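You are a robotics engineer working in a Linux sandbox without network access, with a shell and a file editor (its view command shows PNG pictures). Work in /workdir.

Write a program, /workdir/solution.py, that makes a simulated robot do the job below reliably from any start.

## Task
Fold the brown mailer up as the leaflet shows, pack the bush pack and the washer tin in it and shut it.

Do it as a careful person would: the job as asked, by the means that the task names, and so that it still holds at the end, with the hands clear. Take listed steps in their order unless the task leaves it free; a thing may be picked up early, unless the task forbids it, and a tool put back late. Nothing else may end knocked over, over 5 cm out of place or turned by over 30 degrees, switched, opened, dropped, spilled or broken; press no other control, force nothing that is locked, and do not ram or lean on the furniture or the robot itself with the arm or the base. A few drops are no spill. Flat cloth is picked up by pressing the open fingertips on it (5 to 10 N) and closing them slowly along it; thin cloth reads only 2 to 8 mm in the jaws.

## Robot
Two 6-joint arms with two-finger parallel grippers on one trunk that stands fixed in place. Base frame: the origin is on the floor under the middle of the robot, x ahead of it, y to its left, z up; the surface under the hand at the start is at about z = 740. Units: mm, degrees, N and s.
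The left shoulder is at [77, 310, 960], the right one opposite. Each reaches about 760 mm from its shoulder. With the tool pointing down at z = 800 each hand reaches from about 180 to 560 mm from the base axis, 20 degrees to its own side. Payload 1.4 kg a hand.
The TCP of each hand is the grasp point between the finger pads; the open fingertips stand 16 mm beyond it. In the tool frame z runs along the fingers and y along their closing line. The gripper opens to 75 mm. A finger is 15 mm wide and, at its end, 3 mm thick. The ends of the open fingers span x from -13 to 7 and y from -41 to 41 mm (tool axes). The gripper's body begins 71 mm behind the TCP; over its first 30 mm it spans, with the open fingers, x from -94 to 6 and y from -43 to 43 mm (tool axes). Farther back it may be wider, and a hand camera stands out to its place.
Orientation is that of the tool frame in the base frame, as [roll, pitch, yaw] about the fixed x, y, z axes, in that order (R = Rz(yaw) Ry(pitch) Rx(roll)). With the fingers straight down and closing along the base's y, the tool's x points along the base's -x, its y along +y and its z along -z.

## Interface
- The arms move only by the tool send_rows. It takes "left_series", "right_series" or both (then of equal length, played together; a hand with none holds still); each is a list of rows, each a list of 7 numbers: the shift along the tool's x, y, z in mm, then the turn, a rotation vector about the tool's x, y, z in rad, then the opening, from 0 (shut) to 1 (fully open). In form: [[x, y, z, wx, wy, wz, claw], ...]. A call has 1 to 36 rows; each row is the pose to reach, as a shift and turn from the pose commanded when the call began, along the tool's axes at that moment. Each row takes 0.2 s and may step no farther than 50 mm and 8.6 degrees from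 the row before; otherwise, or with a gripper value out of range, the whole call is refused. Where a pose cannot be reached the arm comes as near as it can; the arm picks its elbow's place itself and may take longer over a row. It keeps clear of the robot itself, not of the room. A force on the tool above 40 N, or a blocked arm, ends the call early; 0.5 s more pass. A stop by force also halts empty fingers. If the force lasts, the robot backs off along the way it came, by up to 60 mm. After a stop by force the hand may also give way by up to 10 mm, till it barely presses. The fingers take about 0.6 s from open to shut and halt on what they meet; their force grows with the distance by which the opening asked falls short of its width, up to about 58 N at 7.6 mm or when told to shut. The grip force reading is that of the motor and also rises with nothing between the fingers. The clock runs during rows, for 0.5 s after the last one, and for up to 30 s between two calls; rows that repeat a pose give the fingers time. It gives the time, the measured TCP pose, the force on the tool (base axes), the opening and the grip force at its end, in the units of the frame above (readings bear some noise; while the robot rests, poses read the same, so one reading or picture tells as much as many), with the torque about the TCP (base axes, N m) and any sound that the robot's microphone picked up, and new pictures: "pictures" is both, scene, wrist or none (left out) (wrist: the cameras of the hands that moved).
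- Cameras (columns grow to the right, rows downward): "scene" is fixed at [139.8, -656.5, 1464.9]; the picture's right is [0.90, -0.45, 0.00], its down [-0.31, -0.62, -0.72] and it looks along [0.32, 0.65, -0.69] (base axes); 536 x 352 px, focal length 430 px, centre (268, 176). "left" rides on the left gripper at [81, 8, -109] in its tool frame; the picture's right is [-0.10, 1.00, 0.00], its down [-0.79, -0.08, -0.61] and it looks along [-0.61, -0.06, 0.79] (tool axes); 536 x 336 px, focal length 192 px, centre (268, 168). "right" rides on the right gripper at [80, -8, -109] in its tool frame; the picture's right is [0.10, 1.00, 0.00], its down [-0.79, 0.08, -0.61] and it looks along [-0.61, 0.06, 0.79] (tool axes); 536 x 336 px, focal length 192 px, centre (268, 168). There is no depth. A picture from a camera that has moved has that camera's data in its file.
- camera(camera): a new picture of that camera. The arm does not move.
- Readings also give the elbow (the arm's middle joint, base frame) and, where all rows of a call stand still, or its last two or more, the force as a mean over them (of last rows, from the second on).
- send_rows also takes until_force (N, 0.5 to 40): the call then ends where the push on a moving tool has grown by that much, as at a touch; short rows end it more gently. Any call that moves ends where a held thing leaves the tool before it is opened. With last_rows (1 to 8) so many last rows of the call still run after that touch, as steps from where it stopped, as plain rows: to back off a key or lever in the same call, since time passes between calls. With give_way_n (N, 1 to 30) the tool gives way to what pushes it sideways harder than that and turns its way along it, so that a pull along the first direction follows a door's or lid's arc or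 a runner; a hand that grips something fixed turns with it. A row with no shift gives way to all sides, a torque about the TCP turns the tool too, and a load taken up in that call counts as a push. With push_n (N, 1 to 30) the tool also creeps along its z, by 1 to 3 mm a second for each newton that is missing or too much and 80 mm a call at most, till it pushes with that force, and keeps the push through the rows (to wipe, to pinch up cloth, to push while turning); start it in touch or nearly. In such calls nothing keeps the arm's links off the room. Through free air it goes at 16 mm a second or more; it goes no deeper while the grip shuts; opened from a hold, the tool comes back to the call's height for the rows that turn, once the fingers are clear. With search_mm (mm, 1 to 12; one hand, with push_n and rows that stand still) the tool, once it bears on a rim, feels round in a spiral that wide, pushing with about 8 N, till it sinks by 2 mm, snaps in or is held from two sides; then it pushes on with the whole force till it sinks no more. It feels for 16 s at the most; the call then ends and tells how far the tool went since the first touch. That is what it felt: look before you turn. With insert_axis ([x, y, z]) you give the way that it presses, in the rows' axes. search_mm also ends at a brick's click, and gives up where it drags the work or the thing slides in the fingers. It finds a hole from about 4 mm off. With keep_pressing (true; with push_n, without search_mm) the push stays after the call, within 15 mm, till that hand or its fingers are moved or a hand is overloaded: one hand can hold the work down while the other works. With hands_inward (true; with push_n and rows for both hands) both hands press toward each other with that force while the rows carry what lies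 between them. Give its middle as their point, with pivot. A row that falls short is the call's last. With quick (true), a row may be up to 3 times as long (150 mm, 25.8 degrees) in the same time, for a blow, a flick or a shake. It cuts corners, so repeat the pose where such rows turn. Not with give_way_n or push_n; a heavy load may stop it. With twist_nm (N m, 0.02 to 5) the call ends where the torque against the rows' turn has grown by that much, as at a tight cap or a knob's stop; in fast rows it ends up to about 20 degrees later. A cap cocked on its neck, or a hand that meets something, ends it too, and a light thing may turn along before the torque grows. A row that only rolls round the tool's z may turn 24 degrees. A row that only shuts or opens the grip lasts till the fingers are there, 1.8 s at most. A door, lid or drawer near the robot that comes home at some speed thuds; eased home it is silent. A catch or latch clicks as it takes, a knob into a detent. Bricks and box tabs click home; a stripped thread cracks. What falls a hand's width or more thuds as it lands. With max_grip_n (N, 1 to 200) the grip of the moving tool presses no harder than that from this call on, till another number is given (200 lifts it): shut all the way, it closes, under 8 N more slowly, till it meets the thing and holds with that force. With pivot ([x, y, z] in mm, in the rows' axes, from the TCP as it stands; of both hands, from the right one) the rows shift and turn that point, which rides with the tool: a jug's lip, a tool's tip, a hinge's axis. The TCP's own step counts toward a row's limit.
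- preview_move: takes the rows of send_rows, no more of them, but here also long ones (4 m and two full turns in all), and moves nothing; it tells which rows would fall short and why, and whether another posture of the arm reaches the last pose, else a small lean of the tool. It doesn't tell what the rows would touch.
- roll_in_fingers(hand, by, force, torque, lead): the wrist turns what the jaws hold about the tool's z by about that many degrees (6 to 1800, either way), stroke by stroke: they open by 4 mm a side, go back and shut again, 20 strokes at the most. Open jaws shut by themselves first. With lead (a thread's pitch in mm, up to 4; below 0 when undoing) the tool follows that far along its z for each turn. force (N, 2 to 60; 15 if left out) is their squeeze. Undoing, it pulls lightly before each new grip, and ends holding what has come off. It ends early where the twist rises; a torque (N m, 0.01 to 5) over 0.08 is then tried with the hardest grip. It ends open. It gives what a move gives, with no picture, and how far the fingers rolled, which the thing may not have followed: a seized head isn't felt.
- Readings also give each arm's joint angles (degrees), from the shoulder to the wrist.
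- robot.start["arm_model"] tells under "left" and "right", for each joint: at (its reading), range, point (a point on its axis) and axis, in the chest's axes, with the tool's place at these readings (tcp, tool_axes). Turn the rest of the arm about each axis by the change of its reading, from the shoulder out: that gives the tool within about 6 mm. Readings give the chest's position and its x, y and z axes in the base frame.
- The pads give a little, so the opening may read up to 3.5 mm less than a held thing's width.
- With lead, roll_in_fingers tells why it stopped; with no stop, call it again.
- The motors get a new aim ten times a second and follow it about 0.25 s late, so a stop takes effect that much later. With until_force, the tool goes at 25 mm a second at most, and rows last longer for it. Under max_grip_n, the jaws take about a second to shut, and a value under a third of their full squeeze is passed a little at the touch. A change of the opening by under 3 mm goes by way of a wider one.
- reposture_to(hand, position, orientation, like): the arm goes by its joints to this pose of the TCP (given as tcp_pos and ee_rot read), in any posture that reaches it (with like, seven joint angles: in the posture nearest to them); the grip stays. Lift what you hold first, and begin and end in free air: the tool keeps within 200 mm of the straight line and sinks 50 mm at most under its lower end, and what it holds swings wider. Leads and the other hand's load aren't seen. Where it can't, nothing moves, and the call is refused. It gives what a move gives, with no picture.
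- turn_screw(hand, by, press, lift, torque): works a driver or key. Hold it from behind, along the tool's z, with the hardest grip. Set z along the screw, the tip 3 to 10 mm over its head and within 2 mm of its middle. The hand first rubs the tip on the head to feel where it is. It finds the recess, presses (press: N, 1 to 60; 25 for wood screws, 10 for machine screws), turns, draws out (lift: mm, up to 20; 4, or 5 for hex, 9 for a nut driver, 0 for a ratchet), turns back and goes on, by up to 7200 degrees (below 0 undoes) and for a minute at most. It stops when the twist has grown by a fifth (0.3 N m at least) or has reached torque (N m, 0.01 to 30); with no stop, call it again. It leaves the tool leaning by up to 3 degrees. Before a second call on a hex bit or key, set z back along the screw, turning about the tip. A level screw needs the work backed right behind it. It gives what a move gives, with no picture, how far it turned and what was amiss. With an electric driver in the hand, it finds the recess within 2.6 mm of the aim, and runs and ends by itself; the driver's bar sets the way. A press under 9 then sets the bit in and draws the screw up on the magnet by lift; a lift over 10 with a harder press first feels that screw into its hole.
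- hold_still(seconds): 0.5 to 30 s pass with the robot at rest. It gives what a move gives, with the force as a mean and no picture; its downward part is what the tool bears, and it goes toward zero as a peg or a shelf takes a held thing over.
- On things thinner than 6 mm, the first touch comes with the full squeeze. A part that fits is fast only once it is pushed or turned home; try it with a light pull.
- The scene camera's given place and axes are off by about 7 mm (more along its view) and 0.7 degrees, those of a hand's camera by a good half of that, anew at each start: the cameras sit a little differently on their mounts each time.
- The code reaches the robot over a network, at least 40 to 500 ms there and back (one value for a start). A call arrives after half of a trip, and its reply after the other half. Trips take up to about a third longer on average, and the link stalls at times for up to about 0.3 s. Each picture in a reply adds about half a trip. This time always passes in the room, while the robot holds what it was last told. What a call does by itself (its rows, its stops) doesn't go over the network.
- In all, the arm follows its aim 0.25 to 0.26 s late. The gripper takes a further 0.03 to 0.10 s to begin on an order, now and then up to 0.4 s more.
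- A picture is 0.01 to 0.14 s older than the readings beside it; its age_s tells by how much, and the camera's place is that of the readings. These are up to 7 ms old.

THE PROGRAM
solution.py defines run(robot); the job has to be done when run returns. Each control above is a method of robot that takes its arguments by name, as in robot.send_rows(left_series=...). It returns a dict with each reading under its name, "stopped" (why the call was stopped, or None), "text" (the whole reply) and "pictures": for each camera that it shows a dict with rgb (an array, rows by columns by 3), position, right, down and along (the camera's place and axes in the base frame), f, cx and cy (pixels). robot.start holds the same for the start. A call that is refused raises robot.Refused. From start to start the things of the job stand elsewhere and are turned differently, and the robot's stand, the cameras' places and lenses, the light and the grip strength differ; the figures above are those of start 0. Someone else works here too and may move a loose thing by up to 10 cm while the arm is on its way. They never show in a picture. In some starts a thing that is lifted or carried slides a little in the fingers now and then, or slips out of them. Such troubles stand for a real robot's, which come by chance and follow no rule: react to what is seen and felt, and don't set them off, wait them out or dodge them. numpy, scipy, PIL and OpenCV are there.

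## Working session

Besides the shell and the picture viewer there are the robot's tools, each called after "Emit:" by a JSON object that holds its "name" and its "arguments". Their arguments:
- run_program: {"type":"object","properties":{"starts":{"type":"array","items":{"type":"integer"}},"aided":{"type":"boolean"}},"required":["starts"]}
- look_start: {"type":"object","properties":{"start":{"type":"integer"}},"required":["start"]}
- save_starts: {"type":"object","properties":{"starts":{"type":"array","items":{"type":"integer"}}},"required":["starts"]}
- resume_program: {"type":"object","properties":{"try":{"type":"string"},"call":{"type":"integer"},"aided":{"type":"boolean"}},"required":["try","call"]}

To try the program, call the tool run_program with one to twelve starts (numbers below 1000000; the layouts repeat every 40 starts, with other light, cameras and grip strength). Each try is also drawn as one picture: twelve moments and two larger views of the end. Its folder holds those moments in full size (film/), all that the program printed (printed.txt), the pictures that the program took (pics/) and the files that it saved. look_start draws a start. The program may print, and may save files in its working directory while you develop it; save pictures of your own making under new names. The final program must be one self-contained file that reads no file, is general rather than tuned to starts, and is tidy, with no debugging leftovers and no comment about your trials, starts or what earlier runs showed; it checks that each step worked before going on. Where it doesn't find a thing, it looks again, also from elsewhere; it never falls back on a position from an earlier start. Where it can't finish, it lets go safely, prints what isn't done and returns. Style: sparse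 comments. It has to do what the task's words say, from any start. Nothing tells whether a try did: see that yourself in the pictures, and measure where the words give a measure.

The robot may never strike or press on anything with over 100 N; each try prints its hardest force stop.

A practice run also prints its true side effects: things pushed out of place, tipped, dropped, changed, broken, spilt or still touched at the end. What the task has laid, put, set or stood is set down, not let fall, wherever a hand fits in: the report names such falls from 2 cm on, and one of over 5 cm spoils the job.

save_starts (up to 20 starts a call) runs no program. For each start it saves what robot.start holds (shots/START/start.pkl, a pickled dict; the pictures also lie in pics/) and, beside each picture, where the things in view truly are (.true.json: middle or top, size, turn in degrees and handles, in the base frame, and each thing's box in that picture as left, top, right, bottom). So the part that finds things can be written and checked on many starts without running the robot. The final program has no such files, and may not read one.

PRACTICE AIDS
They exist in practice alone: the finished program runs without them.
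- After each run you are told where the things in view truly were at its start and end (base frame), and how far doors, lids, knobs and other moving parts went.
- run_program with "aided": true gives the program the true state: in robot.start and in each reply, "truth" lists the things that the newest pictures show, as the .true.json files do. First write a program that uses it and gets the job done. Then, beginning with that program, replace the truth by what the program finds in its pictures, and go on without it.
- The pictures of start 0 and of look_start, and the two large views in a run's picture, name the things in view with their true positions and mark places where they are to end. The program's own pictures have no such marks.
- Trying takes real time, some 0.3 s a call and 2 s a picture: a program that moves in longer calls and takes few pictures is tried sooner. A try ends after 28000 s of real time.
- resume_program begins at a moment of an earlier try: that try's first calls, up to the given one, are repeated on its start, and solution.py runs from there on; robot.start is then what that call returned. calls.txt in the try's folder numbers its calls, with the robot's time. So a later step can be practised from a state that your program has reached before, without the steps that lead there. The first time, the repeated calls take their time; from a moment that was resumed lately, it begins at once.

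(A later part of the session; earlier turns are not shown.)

Emit:
{"name": "run_program", "arguments": {"starts": [177,178,179,180,181,182,185,187,188,190,192,194]}}

```text
start 177: the program ran to its end; ended at 1011 s after 488 calls; force stops 0; side effects: none; picture: runs/070_start177/film.png
truly, at the start (base frame, mm): brown mailer middle [360.0, -62.0, 741.0], turned -83.0 degrees; bush pack middle [585.0, 103.0, 750.0], turned 161.0 degrees; brown mailer inside top [364.0, -61.0, 743.0], turned -83.0 degrees; washer tin middle [510.0, -297.0, 749.0], turned -113.0 degrees; brown mailer right inner wall middle [385.0, -252.0, 741.0], turned to 0.0 degrees (shut 90.0, open 0.0); brown mailer right wall top middle [380.0, -217.0, 741.0], turned to 0.0 degrees (shut 90.0, open 0.0); brown mailer right outer wall middle [376.0, -182.0, 741.0], turned to -0.0 degrees (shut 90.0, open 0.0); brown mailer right front ear middle [290.0, -180.0, 741.0], turned to -0.0 degrees (shut 90.0, open 0.0); brown mailer right back ear middle [458.0, -159.0, 741.0], turned to 0.0 degrees (shut 90.0, open 0.0); sealing sleeve middle [373.0, 410.0, 749.0], turned -90.0 degrees; sealing sleeve middle [369.0, 470.0, 749.0], turned -90.0 degrees; blanking slide middle [441.0, 515.0, 799.0], turned -90.0 degrees; test nipple middle [442.0, 430.0, 766.0], turned -90.0 degrees; sealing sleeve middle [373.0, 530.0, 749.0], turned -90.0 degrees; brown mailer right lid wing middle [543.0, -140.0, 741.0], turned to 0.0 degrees (shut 90.0, open 0.0); brown mailer front wall middle [275.0, -73.0, 741.0], turned to 0.0 degrees (shut 90.0, open 0.0)
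truly, at the end (base frame, mm): sealing sleeve middle [373.0, 410.0, 749.0], turned -90.0 degrees; test nipple middle [442.0, 430.0, 766.0], turned -90.0 degrees; brown mailer right wall top middle [351.0, -90.0, 807.0], turned to 82.7 degrees (shut 90.0, open 0.0); brown mailer left wall top middle [358.0, 80.0, 807.0], turned to 79.5 degrees (shut 90.0, open 0.0); sealing sleeve middle [369.0, 470.0, 749.0], turned -90.0 degrees; test nipple middle [490.0, 430.0, 766.0], turned -90.0 degrees; brown mailer right outer wall middle [351.0, -93.0, 774.0], turned to 89.6 degrees (shut 90.0, open 0.0); blanking slide middle [441.0, 515.0, 799.0], turned -90.0 degrees; brown mailer left outer wall middle [358.0, 83.0, 774.0], turned to 89.7 degrees (shut 90.0, open 0.0); brown mailer right inner wall middle [351.0, -86.0, 775.0], turned to 96.6 degrees (shut 90.0, open 0.0); brown mailer left inner wall middle [358.0, 76.0, 776.0], turned to 99.7 degrees (shut 90.0, open 0.0); nipple holder middle [490.0, 430.0, 750.0], turned -90.0 degrees; blanking slide middle [489.0, 515.0, 799.0], turned -90.0 degrees; test nipple middle [538.0, 430.0, 766.0], turned -90.0 degrees; sealing sleeve middle [373.0, 530.0, 749.0], turned -90.0 degrees; blanking slide middle [537.0, 515.0, 799.0], turned -90.0 degrees
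truly, parts that move: brown mailer right inner wall turns from 90 (shut) to 0 (open) degrees: 0 at the start, 0 to 120.8 on the way, 96.6 at the end; brown mailer right wall top turns from 90 (shut) to 0 (open) degrees: 0 at the start, 0 to 98.8 on the way, 82.7 at the end; brown mailer right outer wall turns from 90 (shut) to 0 (open) degrees: -0 at the start, -0 to 90.4 on the way, 89.6 at the end; brown mailer right front ear turns from 90 (shut) to 0 (open) degrees: -0 at the start, -27.8 to 161.7 on the way, 89.5 at the end; brown mailer right back ear turns from 90 (shut) to 0 (open) degrees: 0 at the start, -36.2 to 152.7 on the way, 89.5 at the end; brown mailer right lid wing turns from 90 (shut) to 0 (open) degrees: 0 at the start, 0 to 160.6 on the way, 94.3 at the end; brown mailer front wall turns from 90 (shut) to 0 (open) degrees: 0 at the start, 0 to 148.4 on the way, 89.1 at the end; brown mailer left inner wall turns from 90 (shut) to 0 (open) degrees: 0 at the start, 0 to 117.7 on the way, 99.7 at the end
The mailer is folded, packed and shut.

start 178: the program ran to its end; ended at 1136 s after 521 calls; force stops 0; side effects: none; picture: runs/070_start178/film.png
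truly, at the start (base frame, mm): brown mailer middle [284.0, 2.0, 741.0], turned -84.0 degrees; bush pack middle [451.0, 213.0, 750.0], turned -164.0 degrees; brown mailer inside top [288.0, 3.0, 743.0], turned -84.0 degrees; washer tin middle [397.0, -256.0, 749.0], turned -68.0 degrees; sealing sleeve middle [323.0, 510.0, 749.0], turned -90.0 degrees; test nipple middle [392.0, 530.0, 766.0], turned -90.0 degrees; sealing sleeve middle [319.0, 570.0, 749.0], turned -90.0 degrees; blanking slide middle [391.0, 615.0, 799.0], turned -90.0 degrees; test nipple middle [440.0, 530.0, 766.0], turned -90.0 degrees; sealing sleeve middle [323.0, 630.0, 749.0], turned -90.0 degrees; blanking slide middle [439.0, 615.0, 799.0], turned -90.0 degrees; nipple holder middle [440.0, 530.0, 750.0], turned -90.0 degrees; test nipple middle [488.0, 530.0, 766.0], turned -90.0 degrees; slide holder middle [440.0, 615.0, 755.0], turned -90.0 degrees; blanking slide middle [487.0, 615.0, 799.0], turned -90.0 degrees; brown mailer left inner wall middle [264.0, 193.0, 741.0], turned to 0.0 degrees (shut 90.0, open 0.0)
truly, at the end (base frame, mm): brown mailer left wall top middle [358.0, 83.0, 807.0], turned to 79.7 degrees (shut 90.0, open 0.0); brown mailer right wall top middle [361.0, -88.0, 807.0], turned to 77.1 degrees (shut 90.0, open 0.0); brown mailer left outer wall middle [358.0, 86.0, 774.0], turned to 89.7 degrees (shut 90.0, open 0.0); brown mailer left inner wall middle [358.0, 79.0, 776.0], turned to 99.6 degrees (shut 90.0, open 0.0); brown mailer right outer wall middle [361.0, -91.0, 774.0], turned to 89.7 degrees (shut 90.0, open 0.0); brown mailer right inner wall middle [361.0, -84.0, 776.0], turned to 102.1 degrees (shut 90.0, open 0.0); sealing sleeve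 middle [323.0, 510.0, 749.0], turned -90.0 degrees; test nipple middle [392.0, 530.0, 766.0], turned -90.0 degrees; test nipple middle [440.0, 530.0, 766.0], turned -90.0 degrees; nipple holder middle [440.0, 530.0, 750.0], turned -90.0 degrees; brown mailer lid middle [361.0, -2.0, 804.0], turned to 92.6 degrees (shut 90.0, open 0.0); test nipple middle [488.0, 530.0, 766.0], turned -90.0 degrees; sealing sleeve middle [319.0, 570.0, 749.0], turned -90.0 degrees; brown mailer front wall middle [305.0, -4.0, 774.0], turned to 89.1 degrees (shut 90.0, open 0.0); brown mailer tuck flap middle [309.0, -4.0, 773.0], turned to 86.9 degrees (shut 90.0, open 0.0); blanking slide middle [391.0, 615.0, 799.0], turned -90.0 degrees
truly, parts that move: brown mailer left inner wall turns from 90 (shut) to 0 (open) degrees: 0 at the start, 0 to 115.6 on the way, 99.6 at the end; brown mailer right inner wall turns from 90 (shut) to 0 (open) degrees: 0 at the start, 0 to 103.8 on the way, 102.1 at the end; brown mailer right wall top turns from 90 (shut) to 0 (open) degrees: 0 at the start, 0 to 98.9 on the way, 77.1 at the end; brown mailer right outer wall turns from 90 (shut) to 0 (open) degrees: -0 at the start, -0 to 90.4 on the way, 89.7 at the end; brown mailer right back ear turns from 90 (shut) to 0 (open) degrees: 0 at the start, -32.2 to 151.8 on the way, 89.5 at the end; brown mailer left wall top turns from 90 (shut) to 0 (open) degrees: 0 at the start, -0.5 to 98.9 on the way, 79.7 at the end; brown mailer left back ear turns from 90 (shut) to 0 (open) degrees: 0 at the start, -32.2 to 157.7 on the way, 89.5 at the end; brown mailer left outer wall turns from 90 (shut) to 0 (open) degrees: -0 at the start, -0.3 to 90.4 on the way, 89.7 at the end
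The mailer is folded, packed and shut.

start 179: the program ran to its end; ended at 978 s after 537 calls; force stops 1, the hardest at 40 N; side effects: none; picture: runs/070_start179/film.png
truly, at the start (base frame, mm): brown mailer middle [364.0, 47.0, 741.0], turned -93.0 degrees; bush pack middle [583.0, 243.0, 750.0], turned -69.0 degrees; brown mailer inside top [368.0, 47.0, 743.0], turned -93.0 degrees; washer tin middle [488.0, -148.0, 749.0], turned -103.0 degrees; sealing sleeve middle [369.0, 570.0, 749.0], turned -90.0 degrees; blanking slide middle [441.0, 615.0, 799.0], turned -90.0 degrees; sealing sleeve middle [373.0, 510.0, 749.0], turned -90.0 degrees; sealing sleeve middle [373.0, 630.0, 749.0], turned -90.0 degrees; test nipple middle [442.0, 530.0, 766.0], turned -90.0 degrees; blanking slide middle [489.0, 615.0, 799.0], turned -90.0 degrees; test nipple middle [490.0, 530.0, 766.0], turned -90.0 degrees; nipple holder middle [490.0, 530.0, 750.0], turned -90.0 degrees; slide holder middle [490.0, 615.0, 755.0], turned -90.0 degrees; blanking slide middle [537.0, 615.0, 799.0], turned -90.0 degrees; test nipple middle [538.0, 530.0, 766.0], turned -90.0 degrees; clamp bar middle [330.0, 860.0, 746.0], turned -90.0 degrees
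truly, at the end (base frame, mm): brown mailer right wall top middle [345.0, -84.0, 807.0], turned to 79.9 degrees (shut 90.0, open 0.0); brown mailer left wall top middle [351.0, 86.0, 807.0], turned to 82.9 degrees (shut 90.0, open 0.0); brown mailer right outer wall middle [345.0, -88.0, 774.0], turned to 89.7 degrees (shut 90.0, open 0.0); brown mailer left outer wall middle [351.0, 89.0, 774.0], turned to 89.6 degrees (shut 90.0, open 0.0); brown mailer right inner wall middle [345.0, -81.0, 776.0], turned to 99.4 degrees (shut 90.0, open 0.0); brown mailer left inner wall middle [351.0, 82.0, 775.0], turned to 96.4 degrees (shut 90.0, open 0.0); sealing sleeve middle [373.0, 510.0, 749.0], turned -90.0 degrees; test nipple middle [442.0, 530.0, 766.0], turned -90.0 degrees; test nipple middle [490.0, 530.0, 766.0], turned -90.0 degrees; sealing sleeve middle [369.0, 570.0, 749.0], turned -90.0 degrees; brown mailer lid middle [349.0, 1.0, 804.0], turned to 92.1 degrees (shut 90.0, open 0.0); nipple holder middle [490.0, 530.0, 750.0], turned -90.0 degrees; brown mailer front wall middle [293.0, 3.0, 774.0], turned to 89.1 degrees (shut 90.0, open 0.0); brown mailer tuck flap middle [297.0, 2.0, 773.0], turned to 87.4 degrees (shut 90.0, open 0.0); test nipple middle [538.0, 530.0, 766.0], turned -90.0 degrees; blanking slide middle [441.0, 615.0, 799.0], turned -90.0 degrees
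truly, parts that move: brown mailer left inner wall turns from 90 (shut) to 0 (open) degrees: 0 at the start, 0 to 121 on the way, 96.4 at the end; brown mailer left wall top turns from 90 (shut) to 0 (open) degrees: 0 at the start, -0.7 to 98.8 on the way, 82.9 at the end; brown mailer left outer wall turns from 90 (shut) to 0 (open) degrees: -0 at the start, -0.3 to 90.4 on the way, 89.6 at the end; brown mailer left front ear turns from 90 (shut) to 0 (open) degrees: -0 at the start, -29.1 to 161.4 on the way, 89.5 at the end; brown mailer left back ear turns from 90 (shut) to 0 (open) degrees: 0 at the start, -39.2 to 154.7 on the way, 89.5 at the end; brown mailer front wall turns from 90 (shut) to 0 (open) degrees: 0 at the start, -1.4 to 148.8 on the way, 89.1 at the end; brown mailer left lid wing turns from 90 (shut) to 0 (open) degrees: 0 at the start, 0 to 157.2 on the way, 92.5 at the end; brown mailer right inner wall turns from 90 (shut) to 0 (open) degrees: 0 at the start, -0.1 to 108.7 on the way, 99.4 at the end
While trying to lift the front wall: stopped in row 1 (right hand): the force on the tool passed its limit at 40 N (the readings are from after the stop); the commanded pose is now the measured one
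While trying to pack the washer tin: stopped in row 5 (right hand): the held thing left the tool; the commanded pose is now the measured one
The mailer is folded, packed and shut.

start 180: the program ran to its end; ended at 1087 s after 526 calls; force stops 0; side effects: none; picture: runs/070_start180/film.png
truly, at the start (base frame, mm): brown mailer middle [369.0, -107.0, 741.0], turned -51.0 degrees; bush pack middle [466.0, 240.0, 750.0], turned -92.0 degrees; brown mailer inside top [372.0, -104.0, 743.0], turned -51.0 degrees; washer tin middle [345.0, -332.0, 749.0], turned 38.0 degrees; brown mailer left back ear middle [367.0, 31.0, 741.0], turned to 0.0 degrees (shut 90.0, open 0.0); brown mailer left wall top middle [270.0, 16.0, 741.0], turned to 0.0 degrees (shut 90.0, open 0.0); brown mailer left inner wall middle [248.0, 43.0, 741.0], turned to 0.0 degrees (shut 90.0, open 0.0); brown mailer left outer wall middle [293.0, -12.0, 741.0], turned to -0.0 degrees (shut 90.0, open 0.0); brown mailer left lid wing middle [439.0, 79.0, 741.0], turned to 0.0 degrees (shut 90.0, open 0.0); brown mailer back wall middle [436.0, -53.0, 741.0], turned to -0.0 degrees (shut 90.0, open 0.0); brown mailer right front ear middle [370.0, -245.0, 741.0], turned to -0.0 degrees (shut 90.0, open 0.0); brown mailer left front ear middle [234.0, -75.0, 741.0], turned to -0.0 degrees (shut 90.0, open 0.0); brown mailer front wall middle [301.0, -161.0, 741.0], turned to 0.0 degrees (shut 90.0, open 0.0); brown mailer lid middle [502.0, 1.0, 741.0], turned to -0.0 degrees (shut 90.0, open 0.0); brown mailer right outer wall middle [444.0, -201.0, 741.0], turned to -0.0 degrees (shut 90.0, open 0.0); brown mailer right wall top middle [467.0, -229.0, 741.0], turned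 to 0.0 degrees (shut 90.0, open 0.0)
truly, at the end (base frame, mm): sealing sleeve middle [323.0, 360.0, 749.0], turned -90.0 degrees; test nipple middle [392.0, 380.0, 766.0], turned -90.0 degrees; blanking slide middle [391.0, 465.0, 799.0], turned -90.0 degrees; test nipple middle [440.0, 380.0, 766.0], turned -90.0 degrees; sealing sleeve middle [319.0, 420.0, 749.0], turned -90.0 degrees; blanking slide middle [439.0, 465.0, 799.0], turned -90.0 degrees; nipple holder middle [440.0, 380.0, 750.0], turned -90.0 degrees; brown mailer right wall top middle [338.0, -86.0, 807.0], turned to 79.8 degrees (shut 90.0, open 0.0); test nipple middle [488.0, 380.0, 766.0], turned -90.0 degrees; brown mailer left wall top middle [351.0, 84.0, 807.0], turned to 79.5 degrees (shut 90.0, open 0.0); sealing sleeve middle [323.0, 480.0, 749.0], turned -90.0 degrees; blanking slide middle [487.0, 465.0, 799.0], turned -90.0 degrees; brown mailer right outer wall middle [338.0, -89.0, 774.0], turned to 89.7 degrees (shut 90.0, open 0.0); slide holder middle [440.0, 465.0, 755.0], turned -90.0 degrees; brown mailer right inner wall middle [339.0, -82.0, 776.0], turned to 99.5 degrees (shut 90.0, open 0.0); brown mailer left outer wall middle [352.0, 87.0, 774.0], turned to 89.7 degrees (shut 90.0, open 0.0)
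truly, parts that move: brown mailer left back ear turns from 90 (shut) to 0 (open) degrees: 0 at the start, -34 to 155.9 on the way, 89.5 at the end; brown mailer left wall top turns from 90 (shut) to 0 (open) degrees: 0 at the start, -0.7 to 98.9 on the way, 79.5 at the end; brown mailer left inner wall turns from 90 (shut) to 0 (open) degrees: 0 at the start, 0 to 118.8 on the way, 99.7 at the end; brown mailer left outer wall turns from 90 (shut) to 0 (open) degrees: -0 at the start, -0.4 to 90.4 on the way, 89.7 at the end; brown mailer left lid wing turns from 90 (shut) to 0 (open) degrees: 0 at the start, 0 to 161.8 on the way, 94.9 at the end; brown mailer back wall turns from 90 (shut) to 0 (open) degrees: -0 at the start, -0 to 149.7 on the way, 91.2 at the end; brown mailer right front ear turns from 90 (shut) to 0 (open) degrees: -0 at the start, -25.8 to 161.5 on the way, 89.5 at the end; brown mailer left front ear turns from 90 (shut) to 0 (open) degrees: -0 at the start, -25.8 to 161.2 on the way, 89.5 at the end
The mailer is folded, packed and shut.

start 181: the program ran to its end; ended at 1091 s after 516 calls; force stops 0; side effects: none; picture: runs/070_start181/film.png
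truly, at the start (base frame, mm): brown mailer middle [431.0, 77.0, 741.0], turned -27.0 degrees; bush pack middle [391.0, 364.0, 750.0], turned 27.0 degrees; brown mailer inside top [432.0, 81.0, 743.0], turned -27.0 degrees; washer tin middle [426.0, -265.0, 749.0], turned 108.0 degrees; brown mailer left back ear middle [372.0, 202.0, 741.0], turned to 0.0 degrees (shut 90.0, open 0.0); brown mailer left outer wall middle [323.0, 132.0, 741.0], turned to -0.0 degrees (shut 90.0, open 0.0); brown mailer left wall top middle [291.0, 148.0, 741.0], turned to -0.0 degrees (shut 90.0, open 0.0); brown mailer left inner wall middle [259.0, 164.0, 741.0], turned to -0.0 degrees (shut 90.0, open 0.0); brown mailer left lid wing middle [418.0, 276.0, 741.0], turned to 0.0 degrees (shut 90.0, open 0.0); brown mailer back wall middle [470.0, 154.0, 741.0], turned to -0.0 degrees (shut 90.0, open 0.0); brown mailer left front ear middle [295.0, 50.0, 741.0], turned to -0.0 degrees (shut 90.0, open 0.0); brown mailer lid middle [508.0, 230.0, 741.0], turned to -0.0 degrees (shut 90.0, open 0.0); brown mailer front wall middle [392.0, 0.0, 741.0], turned to 0.0 degrees (shut 90.0, open 0.0); brown mailer tuck flap middle [544.0, 303.0, 741.0], turned to -0.0 degrees (shut 90.0, open 0.0); brown mailer right back ear middle [566.0, 104.0, 741.0], turned to 0.0 degrees (shut 90.0, open 0.0); brown mailer right lid wing middle [598.0, 185.0, 741.0], turned to 0.0 degrees (shut 90.0, open 0.0)
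truly, at the end (base frame, mm): brown mailer right wall top middle [354.0, -73.0, 807.0], turned to 83.7 degrees (shut 90.0, open 0.0); brown mailer left wall top middle [351.0, 97.0, 807.0], turned to 84.1 degrees (shut 90.0, open 0.0); sealing sleeve middle [423.0, 460.0, 749.0], turned -90.0 degrees; brown mailer right outer wall middle [354.0, -77.0, 774.0], turned to 89.6 degrees (shut 90.0, open 0.0); brown mailer left outer wall middle [351.0, 100.0, 774.0], turned to 89.6 degrees (shut 90.0, open 0.0); brown mailer right inner wall middle [354.0, -69.0, 775.0], turned to 95.6 degrees (shut 90.0, open 0.0); brown mailer left inner wall middle [351.0, 93.0, 775.0], turned to 95.2 degrees (shut 90.0, open 0.0); test nipple middle [492.0, 480.0, 766.0], turned -90.0 degrees; sealing sleeve middle [419.0, 520.0, 749.0], turned -90.0 degrees; brown mailer lid middle [355.0, 12.0, 804.0], turned to 93.3 degrees (shut 90.0, open 0.0); test nipple middle [540.0, 480.0, 766.0], turned -90.0 degrees; blanking slide middle [491.0, 565.0, 799.0], turned -90.0 degrees; nipple holder middle [540.0, 480.0, 750.0], turned -90.0 degrees; sealing sleeve middle [423.0, 580.0, 749.0], turned -90.0 degrees; brown mailer front wall middle [298.0, 11.0, 774.0], turned to 89.1 degrees (shut 90.0, open 0.0); brown mailer tuck flap middle [302.0, 11.0, 773.0], turned to 86.1 degrees (shut 90.0, open 0.0)
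truly, parts that move: brown mailer left back ear turns from 90 (shut) to 0 (open) degrees: 0 at the start, -30.9 to 154.9 on the way, 89.5 at the end; brown mailer left outer wall turns from 90 (shut) to 0 (open) degrees: -0 at the start, -0.4 to 90.4 on the way, 89.6 at the end; brown mailer left wall top turns from 90 (shut) to 0 (open) degrees: -0 at the start, -0.6 to 98.4 on the way, 84.1 at the end; brown mailer left inner wall turns from 90 (shut) to 0 (open) degrees: -0 at the start, -0 to 120.9 on the way, 95.2 at the end; brown mailer left lid wing turns from 90 (shut) to 0 (open) degrees: 0 at the start, 0 to 154.2 on the way, 91.3 at the end; brown mailer back wall turns from 90 (shut) to 0 (open) degrees: -0 at the start, -0 to 148.9 on the way, 89.2 at the end; brown mailer left front ear turns from 90 (shut) to 0 (open) degrees: -0 at the start, -21.5 to 161.5 on the way, 89.5 at the end; brown mailer lid turns from 90 (shut) to 0 (open) degrees: -0 at the start, -2.7 to 93.4 on the way, 93.3 at the end
The mailer is folded, packed and shut.

start 182: the program ran to its end; ended at 1102 s after 621 calls; force stops 2, the hardest at 40 N; side effects: none; picture: runs/070_start182/film.png
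truly, at the start (base frame, mm): brown mailer middle [332.0, -12.0, 741.0], turned -161.0 degrees; bush pack middle [410.0, 193.0, 750.0], turned 14.0 degrees; brown mailer inside top [333.0, -16.0, 743.0], turned -161.0 degrees; washer tin middle [256.0, -363.0, 749.0], turned 156.0 degrees; brown mailer front wall middle [304.0, 70.0, 741.0], turned to 0.0 degrees (shut 90.0, open 0.0); brown mailer right lid wing middle [292.0, -207.0, 741.0], turned to 0.0 degrees (shut 90.0, open 0.0); brown mailer lid middle [388.0, -174.0, 741.0], turned to -0.0 degrees (shut 90.0, open 0.0); brown mailer right front ear middle [202.0, 33.0, 741.0], turned to -0.0 degrees (shut 90.0, open 0.0); brown mailer tuck flap middle [414.0, -251.0, 741.0], turned to -0.0 degrees (shut 90.0, open 0.0); brown mailer right back ear middle [257.0, -128.0, 741.0], turned to 0.0 degrees (shut 90.0, open 0.0); brown mailer back wall middle [360.0, -94.0, 741.0], turned to -0.0 degrees (shut 90.0, open 0.0); brown mailer right outer wall middle [218.0, -51.0, 741.0], turned to -0.0 degrees (shut 90.0, open 0.0); brown mailer left front ear middle [407.0, 104.0, 741.0], turned to -0.0 degrees (shut 90.0, open 0.0); brown mailer right wall top middle [184.0, -63.0, 741.0], turned to -0.0 degrees (shut 90.0, open 0.0); brown mailer left outer wall middle [447.0, 28.0, 741.0], turned to -0.0 degrees (shut 90.0, open 0.0); brown mailer left lid wing middle [483.0, -141.0, 741.0], turned to 0.0 degrees (shut 90.0, open 0.0)
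truly, at the end (base frame, mm): test nipple middle [392.0, 430.0, 766.0], turned -90.0 degrees; sealing sleeve middle [323.0, 410.0, 749.0], turned -90.0 degrees; test nipple middle [440.0, 430.0, 766.0], turned -90.0 degrees; brown mailer right wall top middle [352.0, -105.0, 807.0], turned to 81.1 degrees (shut 90.0, open 0.0); brown mailer left wall top middle [371.0, 65.0, 807.0], turned to 80.9 degrees (shut 90.0, open 0.0); nipple holder middle [440.0, 430.0, 750.0], turned -90.0 degrees; test nipple middle [488.0, 430.0, 766.0], turned -90.0 degrees; brown mailer right outer wall middle [352.0, -108.0, 774.0], turned to 89.6 degrees (shut 90.0, open 0.0); brown mailer left outer wall middle [371.0, 68.0, 774.0], turned to 89.6 degrees (shut 90.0, open 0.0); brown mailer right inner wall middle [352.0, -101.0, 776.0], turned to 98.2 degrees (shut 90.0, open 0.0); blanking slide middle [439.0, 515.0, 799.0], turned -90.0 degrees; brown mailer left inner wall middle [370.0, 61.0, 776.0], turned to 98.4 degrees (shut 90.0, open 0.0); blanking slide middle [487.0, 515.0, 799.0], turned -90.0 degrees; slide holder middle [440.0, 515.0, 755.0], turned -90.0 degrees; brown mailer lid middle [364.0, -20.0, 804.0], turned to 93.4 degrees (shut 90.0, open 0.0); brown mailer front wall middle [307.0, -14.0, 774.0], turned to 89.1 degrees (shut 90.0, open 0.0)
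truly, parts that move: brown mailer front wall turns from 90 (shut) to 0 (open) degrees: 0 at the start, 0 to 143.5 on the way, 89.1 at the end; brown mailer right lid wing turns from 90 (shut) to 0 (open) degrees: 0 at the start, -0.1 to 158.9 on the way, 93.9 at the end; brown mailer lid turns from 90 (shut) to 0 (open) degrees: -0 at the start, -1.9 to 93.6 on the way, 93.4 at the end; brown mailer right front ear turns from 90 (shut) to 0 (open) degrees: -0 at the start, -14.7 to 161 on the way, 89.5 at the end; brown mailer tuck flap turns from 90 (shut) to 0 (open) degrees: -0 at the start, -0.3 to 116.3 on the way, 86 at the end; brown mailer right back ear turns from 90 (shut) to 0 (open) degrees: 0 at the start, -24.7 to 154.8 on the way, 89.5 at the end; brown mailer back wall turns from 90 (shut) to 0 (open) degrees: -0 at the start, -0 to 146.7 on the way, 89.1 at the end; brown mailer right outer wall turns from 90 (shut) to 0 (open) degrees: -0 at the start, -0 to 90.4 on the way, 89.6 at the end
While trying to lift the front wall: stopped in row 9 (right hand): the force on the tool passed its limit at 40 N (the readings are from after the stop); the commanded pose is now the measured one
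While trying to lift the front wall: stopped in row 1 (right hand): the force on the tool passed its limit at 40 N (the readings are from after the stop); the commanded pose is now the measured one
The mailer is folded, packed and shut.

start 185: the program ran to its end; ended at 930 s after 515 calls; force stops 0; side effects: none; picture: runs/070_start185/film.png
truly, at the start (base frame, mm): brown mailer middle [419.0, 144.0, 741.0], turned -158.0 degrees; bush pack middle [445.0, 482.0, 750.0], turned 53.0 degrees; brown mailer inside top [421.0, 140.0, 743.0], turned -158.0 degrees; washer tin middle [393.0, -243.0, 749.0], turned 172.0 degrees; brown mailer right back ear middle [351.0, 24.0, 741.0], turned to 0.0 degrees (shut 90.0, open 0.0); brown mailer right inner wall middle [241.0, 71.0, 741.0], turned to 0.0 degrees (shut 90.0, open 0.0); brown mailer right lid wing middle [391.0, -53.0, 741.0], turned to 0.0 degrees (shut 90.0, open 0.0); brown mailer right wall top middle [274.0, 84.0, 741.0], turned to 0.0 degrees (shut 90.0, open 0.0); brown mailer right outer wall middle [307.0, 98.0, 741.0], turned to -0.0 degrees (shut 90.0, open 0.0); sealing sleeve middle [323.0, 560.0, 749.0], turned -90.0 degrees; sealing sleeve middle [319.0, 620.0, 749.0], turned -90.0 degrees; test nipple middle [392.0, 580.0, 766.0], turned -90.0 degrees; blanking slide middle [391.0, 665.0, 799.0], turned -90.0 degrees; brown mailer back wall middle [452.0, 63.0, 741.0], turned to -0.0 degrees (shut 90.0, open 0.0); brown mailer lid middle [484.0, -15.0, 741.0], turned to -0.0 degrees (shut 90.0, open 0.0); sealing sleeve middle [323.0, 680.0, 749.0], turned -90.0 degrees
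truly, at the end (base frame, mm): brown mailer left wall top middle [362.0, 78.0, 807.0], turned to 79.6 degrees (shut 90.0, open 0.0); brown mailer right wall top middle [354.0, -92.0, 807.0], turned to 79.8 degrees (shut 90.0, open 0.0); brown mailer left outer wall middle [362.0, 82.0, 774.0], turned to 89.7 degrees (shut 90.0, open 0.0); brown mailer right outer wall middle [354.0, -95.0, 774.0], turned to 89.7 degrees (shut 90.0, open 0.0); brown mailer left inner wall middle [362.0, 74.0, 776.0], turned to 99.6 degrees (shut 90.0, open 0.0); brown mailer right inner wall middle [354.0, -88.0, 776.0], turned to 99.4 degrees (shut 90.0, open 0.0); brown mailer lid middle [359.0, -7.0, 804.0], turned to 92.1 degrees (shut 90.0, open 0.0); brown mailer front wall middle [303.0, -4.0, 774.0], turned to 89.1 degrees (shut 90.0, open 0.0); brown mailer tuck flap middle [307.0, -5.0, 773.0], turned to 87.4 degrees (shut 90.0, open 0.0); test nipple middle [440.0, 580.0, 766.0], turned -90.0 degrees; brown mailer back wall middle [412.0, -9.0, 774.0], turned to 90.5 degrees (shut 90.0, open 0.0); nipple holder middle [440.0, 580.0, 750.0], turned -90.0 degrees; test nipple middle [488.0, 580.0, 766.0], turned -90.0 degrees; blanking slide middle [391.0, 665.0, 799.0], turned -90.0 degrees; blanking slide middle [487.0, 665.0, 799.0], turned -90.0 degrees; slide holder middle [440.0, 665.0, 755.0], turned -90.0 degrees
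truly, parts that move: brown mailer right back ear turns from 90 (shut) to 0 (open) degrees: 0 at the start, -28.1 to 149.9 on the way, 89.5 at the end; brown mailer right inner wall turns from 90 (shut) to 0 (open) degrees: 0 at the start, 0 to 114.2 on the way, 99.4 at the end; brown mailer right lid wing turns from 90 (shut) to 0 (open) degrees: 0 at the start, 0 to 158.1 on the way, 93.4 at the end; brown mailer right wall top turns from 90 (shut) to 0 (open) degrees: 0 at the start, 0 to 98.8 on the way, 79.8 at the end; brown mailer right outer wall turns from 90 (shut) to 0 (open) degrees: -0 at the start, -0 to 90.4 on the way, 89.7 at the end; brown mailer back wall turns from 90 (shut) to 0 (open) degrees: -0 at the start, -0 to 148.3 on the way, 90.5 at the end; brown mailer lid turns from 90 (shut) to 0 (open) degrees: -0 at the start, -2.3 to 92.3 on the way, 92.1 at the end; brown mailer front wall turns from 90 (shut) to 0 (open) degrees: 0 at the start, 0 to 146.9 on the way, 89.1 at the end
The mailer is folded, packed and shut.

start 187: the program ran to its end; ended at 969 s after 516 calls; force stops 0; side effects: none; picture: runs/070_start187/film.png
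truly, at the start (base frame, mm): brown mailer middle [455.0, -140.0, 741.0], turned -58.0 degrees; bush pack middle [394.0, 203.0, 750.0], turned -142.0 degrees; brown mailer inside top [459.0, -138.0, 743.0], turned -58.0 degrees; washer tin middle [535.0, -483.0, 749.0], turned -84.0 degrees; brown mailer left inner wall middle [354.0, 23.0, 741.0], turned to 0.0 degrees (shut 90.0, open 0.0); brown mailer left wall top middle [373.0, -7.0, 741.0], turned to 0.0 degrees (shut 90.0, open 0.0); brown mailer left front ear middle [326.0, -92.0, 741.0], turned to -0.0 degrees (shut 90.0, open 0.0); brown mailer left outer wall middle [392.0, -37.0, 741.0], turned to -0.0 degrees (shut 90.0, open 0.0); brown mailer left back ear middle [471.0, -3.0, 741.0], turned to 0.0 degrees (shut 90.0, open 0.0); brown mailer front wall middle [382.0, -185.0, 741.0], turned to 0.0 degrees (shut 90.0, open 0.0); brown mailer left lid wing middle [548.0, 36.0, 741.0], turned to 0.0 degrees (shut 90.0, open 0.0); brown mailer back wall middle [529.0, -95.0, 741.0], turned to -0.0 degrees (shut 90.0, open 0.0); brown mailer lid middle [601.0, -50.0, 741.0], turned to -0.0 degrees (shut 90.0, open 0.0); sealing sleeve middle [423.0, 360.0, 749.0], turned -90.0 degrees; brown mailer right front ear middle [440.0, -278.0, 741.0], turned to -0.0 degrees (shut 90.0, open 0.0); brown mailer right outer wall middle [519.0, -243.0, 741.0], turned to -0.0 degrees (shut 90.0, open 0.0)
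truly, at the end (base frame, mm): sealing sleeve middle [423.0, 360.0, 749.0], turned -90.0 degrees; sealing sleeve middle [419.0, 420.0, 749.0], turned -90.0 degrees; brown mailer right wall top middle [349.0, -73.0, 807.0], turned to 81.5 degrees (shut 90.0, open 0.0); brown mailer left wall top middle [346.0, 97.0, 807.0], turned to 79.4 degrees (shut 90.0, open 0.0); test nipple middle [492.0, 380.0, 766.0], turned -90.0 degrees; blanking slide middle [491.0, 465.0, 799.0], turned -90.0 degrees; brown mailer right outer wall middle [349.0, -76.0, 774.0], turned to 89.6 degrees (shut 90.0, open 0.0); brown mailer left outer wall middle [346.0, 101.0, 774.0], turned to 89.7 degrees (shut 90.0, open 0.0); sealing sleeve middle [423.0, 480.0, 749.0], turned -90.0 degrees; brown mailer right inner wall middle [349.0, -69.0, 776.0], turned to 97.8 degrees (shut 90.0, open 0.0); brown mailer left inner wall middle [346.0, 94.0, 776.0], turned to 99.9 degrees (shut 90.0, open 0.0); test nipple middle [540.0, 380.0, 766.0], turned -90.0 degrees; blanking slide middle [539.0, 465.0, 799.0], turned -90.0 degrees; nipple holder middle [540.0, 380.0, 750.0], turned -90.0 degrees; brown mailer lid middle [347.0, 12.0, 804.0], turned to 91.3 degrees (shut 90.0, open 0.0); slide holder middle [540.0, 465.0, 755.0], turned -90.0 degrees
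truly, parts that move: brown mailer left inner wall turns from 90 (shut) to 0 (open) degrees: 0 at the start, 0 to 118.3 on the way, 99.9 at the end; brown mailer left wall top turns from 90 (shut) to 0 (open) degrees: 0 at the start, -0.6 to 97.6 on the way, 79.4 at the end; brown mailer left front ear turns from 90 (shut) to 0 (open) degrees: -0 at the start, -27.8 to 161.3 on the way, 89.5 at the end; brown mailer left outer wall turns from 90 (shut) to 0 (open) degrees: -0 at the start, -0.4 to 90.4 on the way, 89.7 at the end; brown mailer left back ear turns from 90 (shut) to 0 (open) degrees: 0 at the start, -26.3 to 155.2 on the way, 89.5 at the end; brown mailer front wall turns from 90 (shut) to 0 (open) degrees: 0 at the start, 0 to 148.2 on the way, 89.1 at the end; brown mailer left lid wing turns from 90 (shut) to 0 (open) degrees: 0 at the start, 0 to 156.9 on the way, 92.9 at the end; brown mailer back wall turns from 90 (shut) to 0 (open) degrees: -0 at the start, -0 to 147.2 on the way, 91.2 at the end
The mailer is folded, packed and shut.

start 188: the program ran to its end; ended at 934 s after 517 calls; force stops 0; side effects: none; picture: runs/070_start188/film.png
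truly, at the start (base frame, mm): brown mailer middle [506.0, -272.0, 741.0], turned 146.0 degrees; bush pack middle [582.0, 96.0, 750.0], turned 75.0 degrees; brown mailer inside top [504.0, -276.0, 743.0], turned 146.0 degrees; washer tin middle [596.0, -527.0, 749.0], turned 148.0 degrees; brown mailer tuck flap middle [366.0, -482.0, 741.0], turned to -0.0 degrees (shut 90.0, open 0.0); brown mailer right lid wing middle [327.0, -359.0, 741.0], turned to 0.0 degrees (shut 90.0, open 0.0); brown mailer lid middle [411.0, -415.0, 741.0], turned to -0.0 degrees (shut 90.0, open 0.0); sealing sleeve middle [423.0, 360.0, 749.0], turned -90.0 degrees; sealing sleeve middle [419.0, 420.0, 749.0], turned -90.0 degrees; blanking slide middle [491.0, 465.0, 799.0], turned -90.0 degrees; sealing sleeve middle [423.0, 480.0, 749.0], turned -90.0 degrees; test nipple middle [492.0, 380.0, 766.0], turned -90.0 degrees; brown mailer right back ear middle [368.0, -283.0, 741.0], turned to 0.0 degrees (shut 90.0, open 0.0); brown mailer back wall middle [458.0, -344.0, 741.0], turned to -0.0 degrees (shut 90.0, open 0.0); brown mailer left lid wing middle [495.0, -471.0, 741.0], turned to 0.0 degrees (shut 90.0, open 0.0); blanking slide middle [539.0, 465.0, 799.0], turned -90.0 degrees
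truly, at the end (base frame, mm): sealing sleeve middle [423.0, 360.0, 749.0], turned -90.0 degrees; sealing sleeve middle [419.0, 420.0, 749.0], turned -90.0 degrees; test nipple middle [492.0, 380.0, 766.0], turned -90.0 degrees; brown mailer left wall top middle [362.0, 86.0, 807.0], turned to 79.8 degrees (shut 90.0, open 0.0); brown mailer right wall top middle [357.0, -84.0, 807.0], turned to 79.8 degrees (shut 90.0, open 0.0); blanking slide middle [491.0, 465.0, 799.0], turned -90.0 degrees; brown mailer left outer wall middle [362.0, 89.0, 774.0], turned to 89.7 degrees (shut 90.0, open 0.0); brown mailer left inner wall middle [362.0, 82.0, 776.0], turned to 99.4 degrees (shut 90.0, open 0.0); sealing sleeve middle [423.0, 480.0, 749.0], turned -90.0 degrees; brown mailer right outer wall middle [357.0, -87.0, 774.0], turned to 89.7 degrees (shut 90.0, open 0.0); test nipple middle [540.0, 380.0, 766.0], turned -90.0 degrees; brown mailer right inner wall middle [357.0, -80.0, 776.0], turned to 99.5 degrees (shut 90.0, open 0.0); nipple holder middle [540.0, 380.0, 750.0], turned -90.0 degrees; blanking slide middle [539.0, 465.0, 799.0], turned -90.0 degrees; test nipple middle [588.0, 380.0, 766.0], turned -90.0 degrees; slide holder middle [540.0, 465.0, 755.0], turned -90.0 degrees
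truly, parts that move: brown mailer tuck flap turns from 90 (shut) to 0 (open) degrees: -0 at the start, -0 to 120.4 on the way, 88.3 at the end; brown mailer right lid wing turns from 90 (shut) to 0 (open) degrees: 0 at the start, 0 to 160 on the way, 94.4 at the end; brown mailer lid turns from 90 (shut) to 0 (open) degrees: -0 at the start, -1.8 to 91.4 on the way, 91.3 at the end; brown mailer right back ear turns from 90 (shut) to 0 (open) degrees: 0 at the start, -24.7 to 151.1 on the way, 89.5 at the end; brown mailer back wall turns from 90 (shut) to 0 (open) degrees: -0 at the start, -0 to 146.7 on the way, 91.2 at the end; brown mailer left lid wing turns from 90 (shut) to 0 (open) degrees: 0 at the start, 0 to 157.8 on the way, 93.2 at the end; brown mailer right outer wall turns from 90 (shut) to 0 (open) degrees: -0 at the start, -0 to 90.4 on the way, 89.7 at the end; brown mailer right wall top turns from 90 (shut) to 0 (open) degrees: 0 at the start, 0 to 98.6 on the way, 79.8 at the end
The mailer is folded, packed and shut.

start 190: the program ran to its end; ended at 1100 s after 594 calls; force stops 2, the hardest at 44 N; side effects: none; picture: runs/070_start190/film.png
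truly, at the start (base frame, mm): brown mailer middle [318.0, 77.0, 741.0], turned -113.0 degrees; bush pack middle [378.0, 347.0, 750.0], turned -16.0 degrees; brown mailer inside top [322.0, 76.0, 743.0], turned -113.0 degrees; washer tin middle [341.0, -208.0, 749.0], turned 66.0 degrees; sealing sleeve middle [323.0, 560.0, 749.0], turned -90.0 degrees; brown mailer right wall top middle [257.0, -67.0, 741.0], turned to 0.0 degrees (shut 90.0, open 0.0); sealing sleeve middle [319.0, 620.0, 749.0], turned -90.0 degrees; brown mailer right outer wall middle [271.0, -34.0, 741.0], turned to -0.0 degrees (shut 90.0, open 0.0); blanking slide middle [391.0, 665.0, 799.0], turned -90.0 degrees; brown mailer right inner wall middle [243.0, -100.0, 741.0], turned to 0.0 degrees (shut 90.0, open 0.0); test nipple middle [392.0, 580.0, 766.0], turned -90.0 degrees; brown mailer right back ear middle [354.0, -56.0, 741.0], turned to 0.0 degrees (shut 90.0, open 0.0); sealing sleeve middle [323.0, 680.0, 749.0], turned -90.0 degrees; brown mailer right front ear middle [197.0, 10.0, 741.0], turned to -0.0 degrees (shut 90.0, open 0.0); blanking slide middle [439.0, 665.0, 799.0], turned -90.0 degrees; test nipple middle [440.0, 580.0, 766.0], turned -90.0 degrees
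truly, at the end (base frame, mm): brown mailer right wall top middle [357.0, -83.0, 807.0], turned to 81.6 degrees (shut 90.0, open 0.0); brown mailer left wall top middle [360.0, 87.0, 807.0], turned to 79.3 degrees (shut 90.0, open 0.0); brown mailer right outer wall middle [357.0, -86.0, 774.0], turned to 89.6 degrees (shut 90.0, open 0.0); brown mailer right inner wall middle [358.0, -79.0, 776.0], turned to 97.7 degrees (shut 90.0, open 0.0); brown mailer left outer wall middle [360.0, 91.0, 774.0], turned to 89.7 degrees (shut 90.0, open 0.0); brown mailer left inner wall middle [360.0, 83.0, 776.0], turned to 100.0 degrees (shut 90.0, open 0.0); sealing sleeve middle [323.0, 560.0, 749.0], turned -90.0 degrees; brown mailer lid middle [359.0, 2.0, 804.0], turned to 91.3 degrees (shut 90.0, open 0.0); test nipple middle [392.0, 580.0, 766.0], turned -90.0 degrees; test nipple middle [440.0, 580.0, 766.0], turned -90.0 degrees; brown mailer front wall middle [304.0, 3.0, 774.0], turned to 89.1 degrees (shut 90.0, open 0.0); brown mailer back wall middle [412.0, 1.0, 774.0], turned to 91.2 degrees (shut 90.0, open 0.0); nipple holder middle [440.0, 580.0, 750.0], turned -90.0 degrees; test nipple middle [488.0, 580.0, 766.0], turned -90.0 degrees; sealing sleeve middle [319.0, 620.0, 749.0], turned -90.0 degrees; blanking slide middle [391.0, 665.0, 799.0], turned -90.0 degrees
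truly, parts that move: brown mailer right wall top turns from 90 (shut) to 0 (open) degrees: 0 at the start, 0 to 98.7 on the way, 81.6 at the end; brown mailer right outer wall turns from 90 (shut) to 0 (open) degrees: -0 at the start, -0 to 90.4 on the way, 89.6 at the end; brown mailer right inner wall turns from 90 (shut) to 0 (open) degrees: 0 at the start, -0.1 to 120.8 on the way, 97.7 at the end; brown mailer right back ear turns from 90 (shut) to 0 (open) degrees: 0 at the start, -27.8 to 151.4 on the way, 89.5 at the end; brown mailer right front ear turns from 90 (shut) to 0 (open) degrees: -0 at the start, -27.8 to 161.4 on the way, 89.5 at the end; brown mailer left inner wall turns from 90 (shut) to 0 (open) degrees: 0 at the start, 0 to 101.5 on the way, 100 at the end; brown mailer left wall top turns from 90 (shut) to 0 (open) degrees: 0 at the start, -0.6 to 98.2 on the way, 79.3 at the end; brown mailer left front ear turns from 90 (shut) to 0 (open) degrees: -0 at the start, -27.8 to 161.4 on the way, 89.5 at the end
While trying to lift the front wall: stopped in row 1 (right hand): the force on the tool passed its limit at 40 N (the readings are from after the stop); the commanded pose is now the measured one
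While trying to lift the front wall: stopped in row 2 (right hand): the force on the tool passed its limit at 44 N (the readings are from after the stop); the commanded pose is now the measured one
The mailer is folded, packed and shut.

start 192: the program ran to its end; ended at 1072 s after 547 calls; force stops 0; side effects: none; picture: runs/070_start192/film.png
truly, at the start (base frame, mm): brown mailer middle [450.0, -125.0, 741.0], turned 24.0 degrees; bush pack middle [443.0, 304.0, 750.0], turned 71.0 degrees; brown mailer inside top [449.0, -121.0, 743.0], turned 24.0 degrees; washer tin middle [427.0, -416.0, 749.0], turned -143.0 degrees; brown mailer left front ear middle [386.0, -247.0, 741.0], turned to -0.0 degrees (shut 90.0, open 0.0); brown mailer left outer wall middle [340.0, -175.0, 741.0], turned to -0.0 degrees (shut 90.0, open 0.0); brown mailer left wall top middle [307.0, -189.0, 741.0], turned to -0.0 degrees (shut 90.0, open 0.0); brown mailer left inner wall middle [275.0, -204.0, 741.0], turned to -0.0 degrees (shut 90.0, open 0.0); brown mailer front wall middle [485.0, -204.0, 741.0], turned to -0.0 degrees (shut 90.0, open 0.0); sealing sleeve middle [473.0, 460.0, 749.0], turned -90.0 degrees; brown mailer left back ear middle [316.0, -92.0, 741.0], turned to 0.0 degrees (shut 90.0, open 0.0); sealing sleeve middle [469.0, 520.0, 749.0], turned -90.0 degrees; sealing sleeve middle [473.0, 580.0, 749.0], turned -90.0 degrees; brown mailer back wall middle [415.0, -46.0, 741.0], turned to -0.0 degrees (shut 90.0, open 0.0); test nipple middle [542.0, 480.0, 766.0], turned -90.0 degrees; brown mailer right front ear middle [584.0, -158.0, 741.0], turned to -0.0 degrees (shut 90.0, open 0.0)
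truly, at the end (base frame, mm): brown mailer right wall top middle [364.0, -88.0, 807.0], turned to 83.6 degrees (shut 90.0, open 0.0); brown mailer left wall top middle [366.0, 82.0, 807.0], turned to 79.7 degrees (shut 90.0, open 0.0); brown mailer right outer wall middle [364.0, -92.0, 774.0], turned to 89.6 degrees (shut 90.0, open 0.0); brown mailer right inner wall middle [364.0, -84.0, 775.0], turned to 95.7 degrees (shut 90.0, open 0.0); brown mailer left outer wall middle [366.0, 85.0, 774.0], turned to 89.7 degrees (shut 90.0, open 0.0); sealing sleeve middle [473.0, 460.0, 749.0], turned -90.0 degrees; brown mailer left inner wall middle [366.0, 78.0, 776.0], turned to 99.5 degrees (shut 90.0, open 0.0); sealing sleeve middle [469.0, 520.0, 749.0], turned -90.0 degrees; brown mailer lid middle [366.0, -3.0, 804.0], turned to 91.9 degrees (shut 90.0, open 0.0); test nipple middle [542.0, 480.0, 766.0], turned -90.0 degrees; brown mailer front wall middle [310.0, -2.0, 774.0], turned to 89.1 degrees (shut 90.0, open 0.0); brown mailer tuck flap middle [314.0, -2.0, 773.0], turned to 87.7 degrees (shut 90.0, open 0.0); blanking slide middle [541.0, 565.0, 799.0], turned -90.0 degrees; test nipple middle [590.0, 480.0, 766.0], turned -90.0 degrees; sealing sleeve middle [473.0, 580.0, 749.0], turned -90.0 degrees; nipple holder middle [590.0, 480.0, 750.0], turned -90.0 degrees
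truly, parts that move: brown mailer left front ear turns from 90 (shut) to 0 (open) degrees: -0 at the start, -27.4 to 161.4 on the way, 89.5 at the end; brown mailer left outer wall turns from 90 (shut) to 0 (open) degrees: -0 at the start, -0.5 to 90.4 on the way, 89.7 at the end; brown mailer left wall top turns from 90 (shut) to 0 (open) degrees: -0 at the start, -0.6 to 98.9 on the way, 79.7 at the end; brown mailer left inner wall turns from 90 (shut) to 0 (open) degrees: -0 at the start, -0 to 114.8 on the way, 99.5 at the end; brown mailer front wall turns from 90 (shut) to 0 (open) degrees: -0 at the start, -0 to 147.9 on the way, 89.1 at the end; brown mailer left back ear turns from 90 (shut) to 0 (open) degrees: 0 at the start, -29.9 to 151.5 on the way, 89.5 at the end; brown mailer back wall turns from 90 (shut) to 0 (open) degrees: -0 at the start, -0 to 148.7 on the way, 90.6 at the end; brown mailer right front ear turns from 90 (shut) to 0 (open) degrees: -0 at the start, -27.4 to 161.6 on the way, 89.5 at the end
The mailer is folded, packed and shut.

start 194: the program ran to its end; ended at 1139 s after 509 calls; force stops 1, the hardest at 40 N; side effects: none; picture: runs/070_start194/film.png
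truly, at the start (base frame, mm): brown mailer middle [500.0, -83.0, 741.0], turned -125.0 degrees; bush pack middle [564.0, 276.0, 750.0], turned -171.0 degrees; brown mailer inside top [503.0, -85.0, 743.0], turned -125.0 degrees; washer tin middle [495.0, -358.0, 749.0], turned 36.0 degrees; brown mailer right wall top middle [409.0, -211.0, 741.0], turned to 0.0 degrees (shut 90.0, open 0.0); brown mailer right inner wall middle [389.0, -240.0, 741.0], turned to 0.0 degrees (shut 90.0, open 0.0); brown mailer right outer wall middle [430.0, -182.0, 741.0], turned to -0.0 degrees (shut 90.0, open 0.0); brown mailer right front ear middle [367.0, -123.0, 741.0], turned to -0.0 degrees (shut 90.0, open 0.0); brown mailer right back ear middle [507.0, -221.0, 741.0], turned to 0.0 degrees (shut 90.0, open 0.0); brown mailer front wall middle [429.0, -33.0, 741.0], turned to 0.0 degrees (shut 90.0, open 0.0); brown mailer back wall middle [571.0, -132.0, 741.0], turned to -0.0 degrees (shut 90.0, open 0.0); brown mailer right lid wing middle [582.0, -264.0, 741.0], turned to 0.0 degrees (shut 90.0, open 0.0); sealing sleeve middle [469.0, 420.0, 749.0], turned -90.0 degrees; sealing sleeve middle [473.0, 480.0, 749.0], turned -90.0 degrees; sealing sleeve middle [473.0, 360.0, 749.0], turned -90.0 degrees; blanking slide middle [541.0, 465.0, 799.0], turned -90.0 degrees
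truly, at the end (base frame, mm): sealing sleeve middle [473.0, 360.0, 749.0], turned -90.0 degrees; brown mailer right wall top middle [358.0, -94.0, 807.0], turned to 80.0 degrees (shut 90.0, open 0.0); brown mailer left wall top middle [364.0, 76.0, 807.0], turned to 81.8 degrees (shut 90.0, open 0.0); sealing sleeve middle [469.0, 420.0, 749.0], turned -90.0 degrees; brown mailer right outer wall middle [358.0, -97.0, 774.0], turned to 89.6 degrees (shut 90.0, open 0.0); brown mailer right inner wall middle [359.0, -90.0, 776.0], turned to 99.3 degrees (shut 90.0, open 0.0); brown mailer left outer wall middle [364.0, 80.0, 774.0], turned to 89.6 degrees (shut 90.0, open 0.0); brown mailer left inner wall middle [364.0, 73.0, 776.0], turned to 97.5 degrees (shut 90.0, open 0.0); test nipple middle [542.0, 380.0, 766.0], turned -90.0 degrees; blanking slide middle [541.0, 465.0, 799.0], turned -90.0 degrees; sealing sleeve middle [473.0, 480.0, 749.0], turned -90.0 degrees; test nipple middle [590.0, 380.0, 766.0], turned -90.0 degrees; brown mailer lid middle [364.0, -9.0, 804.0], turned to 93.2 degrees (shut 90.0, open 0.0); nipple holder middle [590.0, 380.0, 750.0], turned -90.0 degrees; blanking slide middle [589.0, 465.0, 799.0], turned -90.0 degrees; brown mailer front wall middle [307.0, -7.0, 774.0], turned to 89.1 degrees (shut 90.0, open 0.0)
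truly, parts that move: brown mailer right wall top turns from 90 (shut) to 0 (open) degrees: 0 at the start, 0 to 99.1 on the way, 80 at the end; brown mailer right inner wall turns from 90 (shut) to 0 (open) degrees: 0 at the start, 0 to 110.9 on the way, 99.3 at the end; brown mailer right outer wall turns from 90 (shut) to 0 (open) degrees: -0 at the start, -0 to 90.4 on the way, 89.6 at the end; brown mailer right front ear turns from 90 (shut) to 0 (open) degrees: -0 at the start, -29.3 to 161.7 on the way, 89.5 at the end; brown mailer right back ear turns from 90 (shut) to 0 (open) degrees: 0 at the start, -34.2 to 155.6 on the way, 89.5 at the end; brown mailer front wall turns from 90 (shut) to 0 (open) degrees: 0 at the start, 0 to 148.9 on the way, 89.1 at the end; brown mailer back wall turns from 90 (shut) to 0 (open) degrees: -0 at the start, -0 to 149.7 on the way, 89.3 at the end; brown mailer right lid wing turns from 90 (shut) to 0 (open) degrees: 0 at the start, 0 to 159.1 on the way, 93.9 at the end
While trying to lift the front wall: stopped in row 14 (right hand): the force on the tool passed its limit at 40 N (the readings are from after the stop); the commanded pose is now the measured one
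The mailer is folded, packed and shut.
```

```bash
cd /workdir; cat > p.sh <<'E'
n=${1:-$(ls runs | tail -1 | cut -d_ -f1)}
for d in runs/${n}*/; do echo "## $d $(cut -c1-150 ${d}printed.txt | uniq | tail -${2:-5})"; done
E
sh p.sh
```

```text
## runs/070_start177/ The mailer is folded, packed and shut.
## runs/070_start178/ The mailer is folded, packed and shut.
## runs/070_start179/ While trying to lift the front wall: stopped in row 1 (right hand): the force on the tool passed its limit at 40 N (the readings are from after the st
While trying to pack the washer tin: stopped in row 5 (right hand): the held thing left the tool; the commanded pose is now the measured one
The mailer is folded, packed and shut.
## runs/070_start180/ The mailer is folded, packed and shut.
## runs/070_start181/ The mailer is folded, packed and shut.
## runs/070_start182/ While trying to lift the front wall: stopped in row 9 (right hand): the force on the tool passed its limit at 40 N (the readings are from after the st
While trying to lift the front wall: stopped in row 1 (right hand): the force on the tool passed its limit at 40 N (the readings are from after the st
The mailer is folded, packed and shut.
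## runs/070_start185/ The mailer is folded, packed and shut.
## runs/070_start187/ The mailer is folded, packed and shut.
## runs/070_start188/ The mailer is folded, packed and shut.
## runs/070_start190/ While trying to lift the front wall: stopped in row 1 (right hand): the force on the tool passed its limit at 40 N (the readings are from after the st
While trying to lift the front wall: stopped in row 2 (right hand): the force on the tool passed its limit at 44 N (the readings are from after the st
The mailer is folded, packed and shut.
## runs/070_start192/ The mailer is folded, packed and shut.
## runs/070_start194/ While trying to lift the front wall: stopped in row 14 (right hand): the force on the tool passed its limit at 40 N (the readings are from after the s
The mailer is folded, packed and shut.
```

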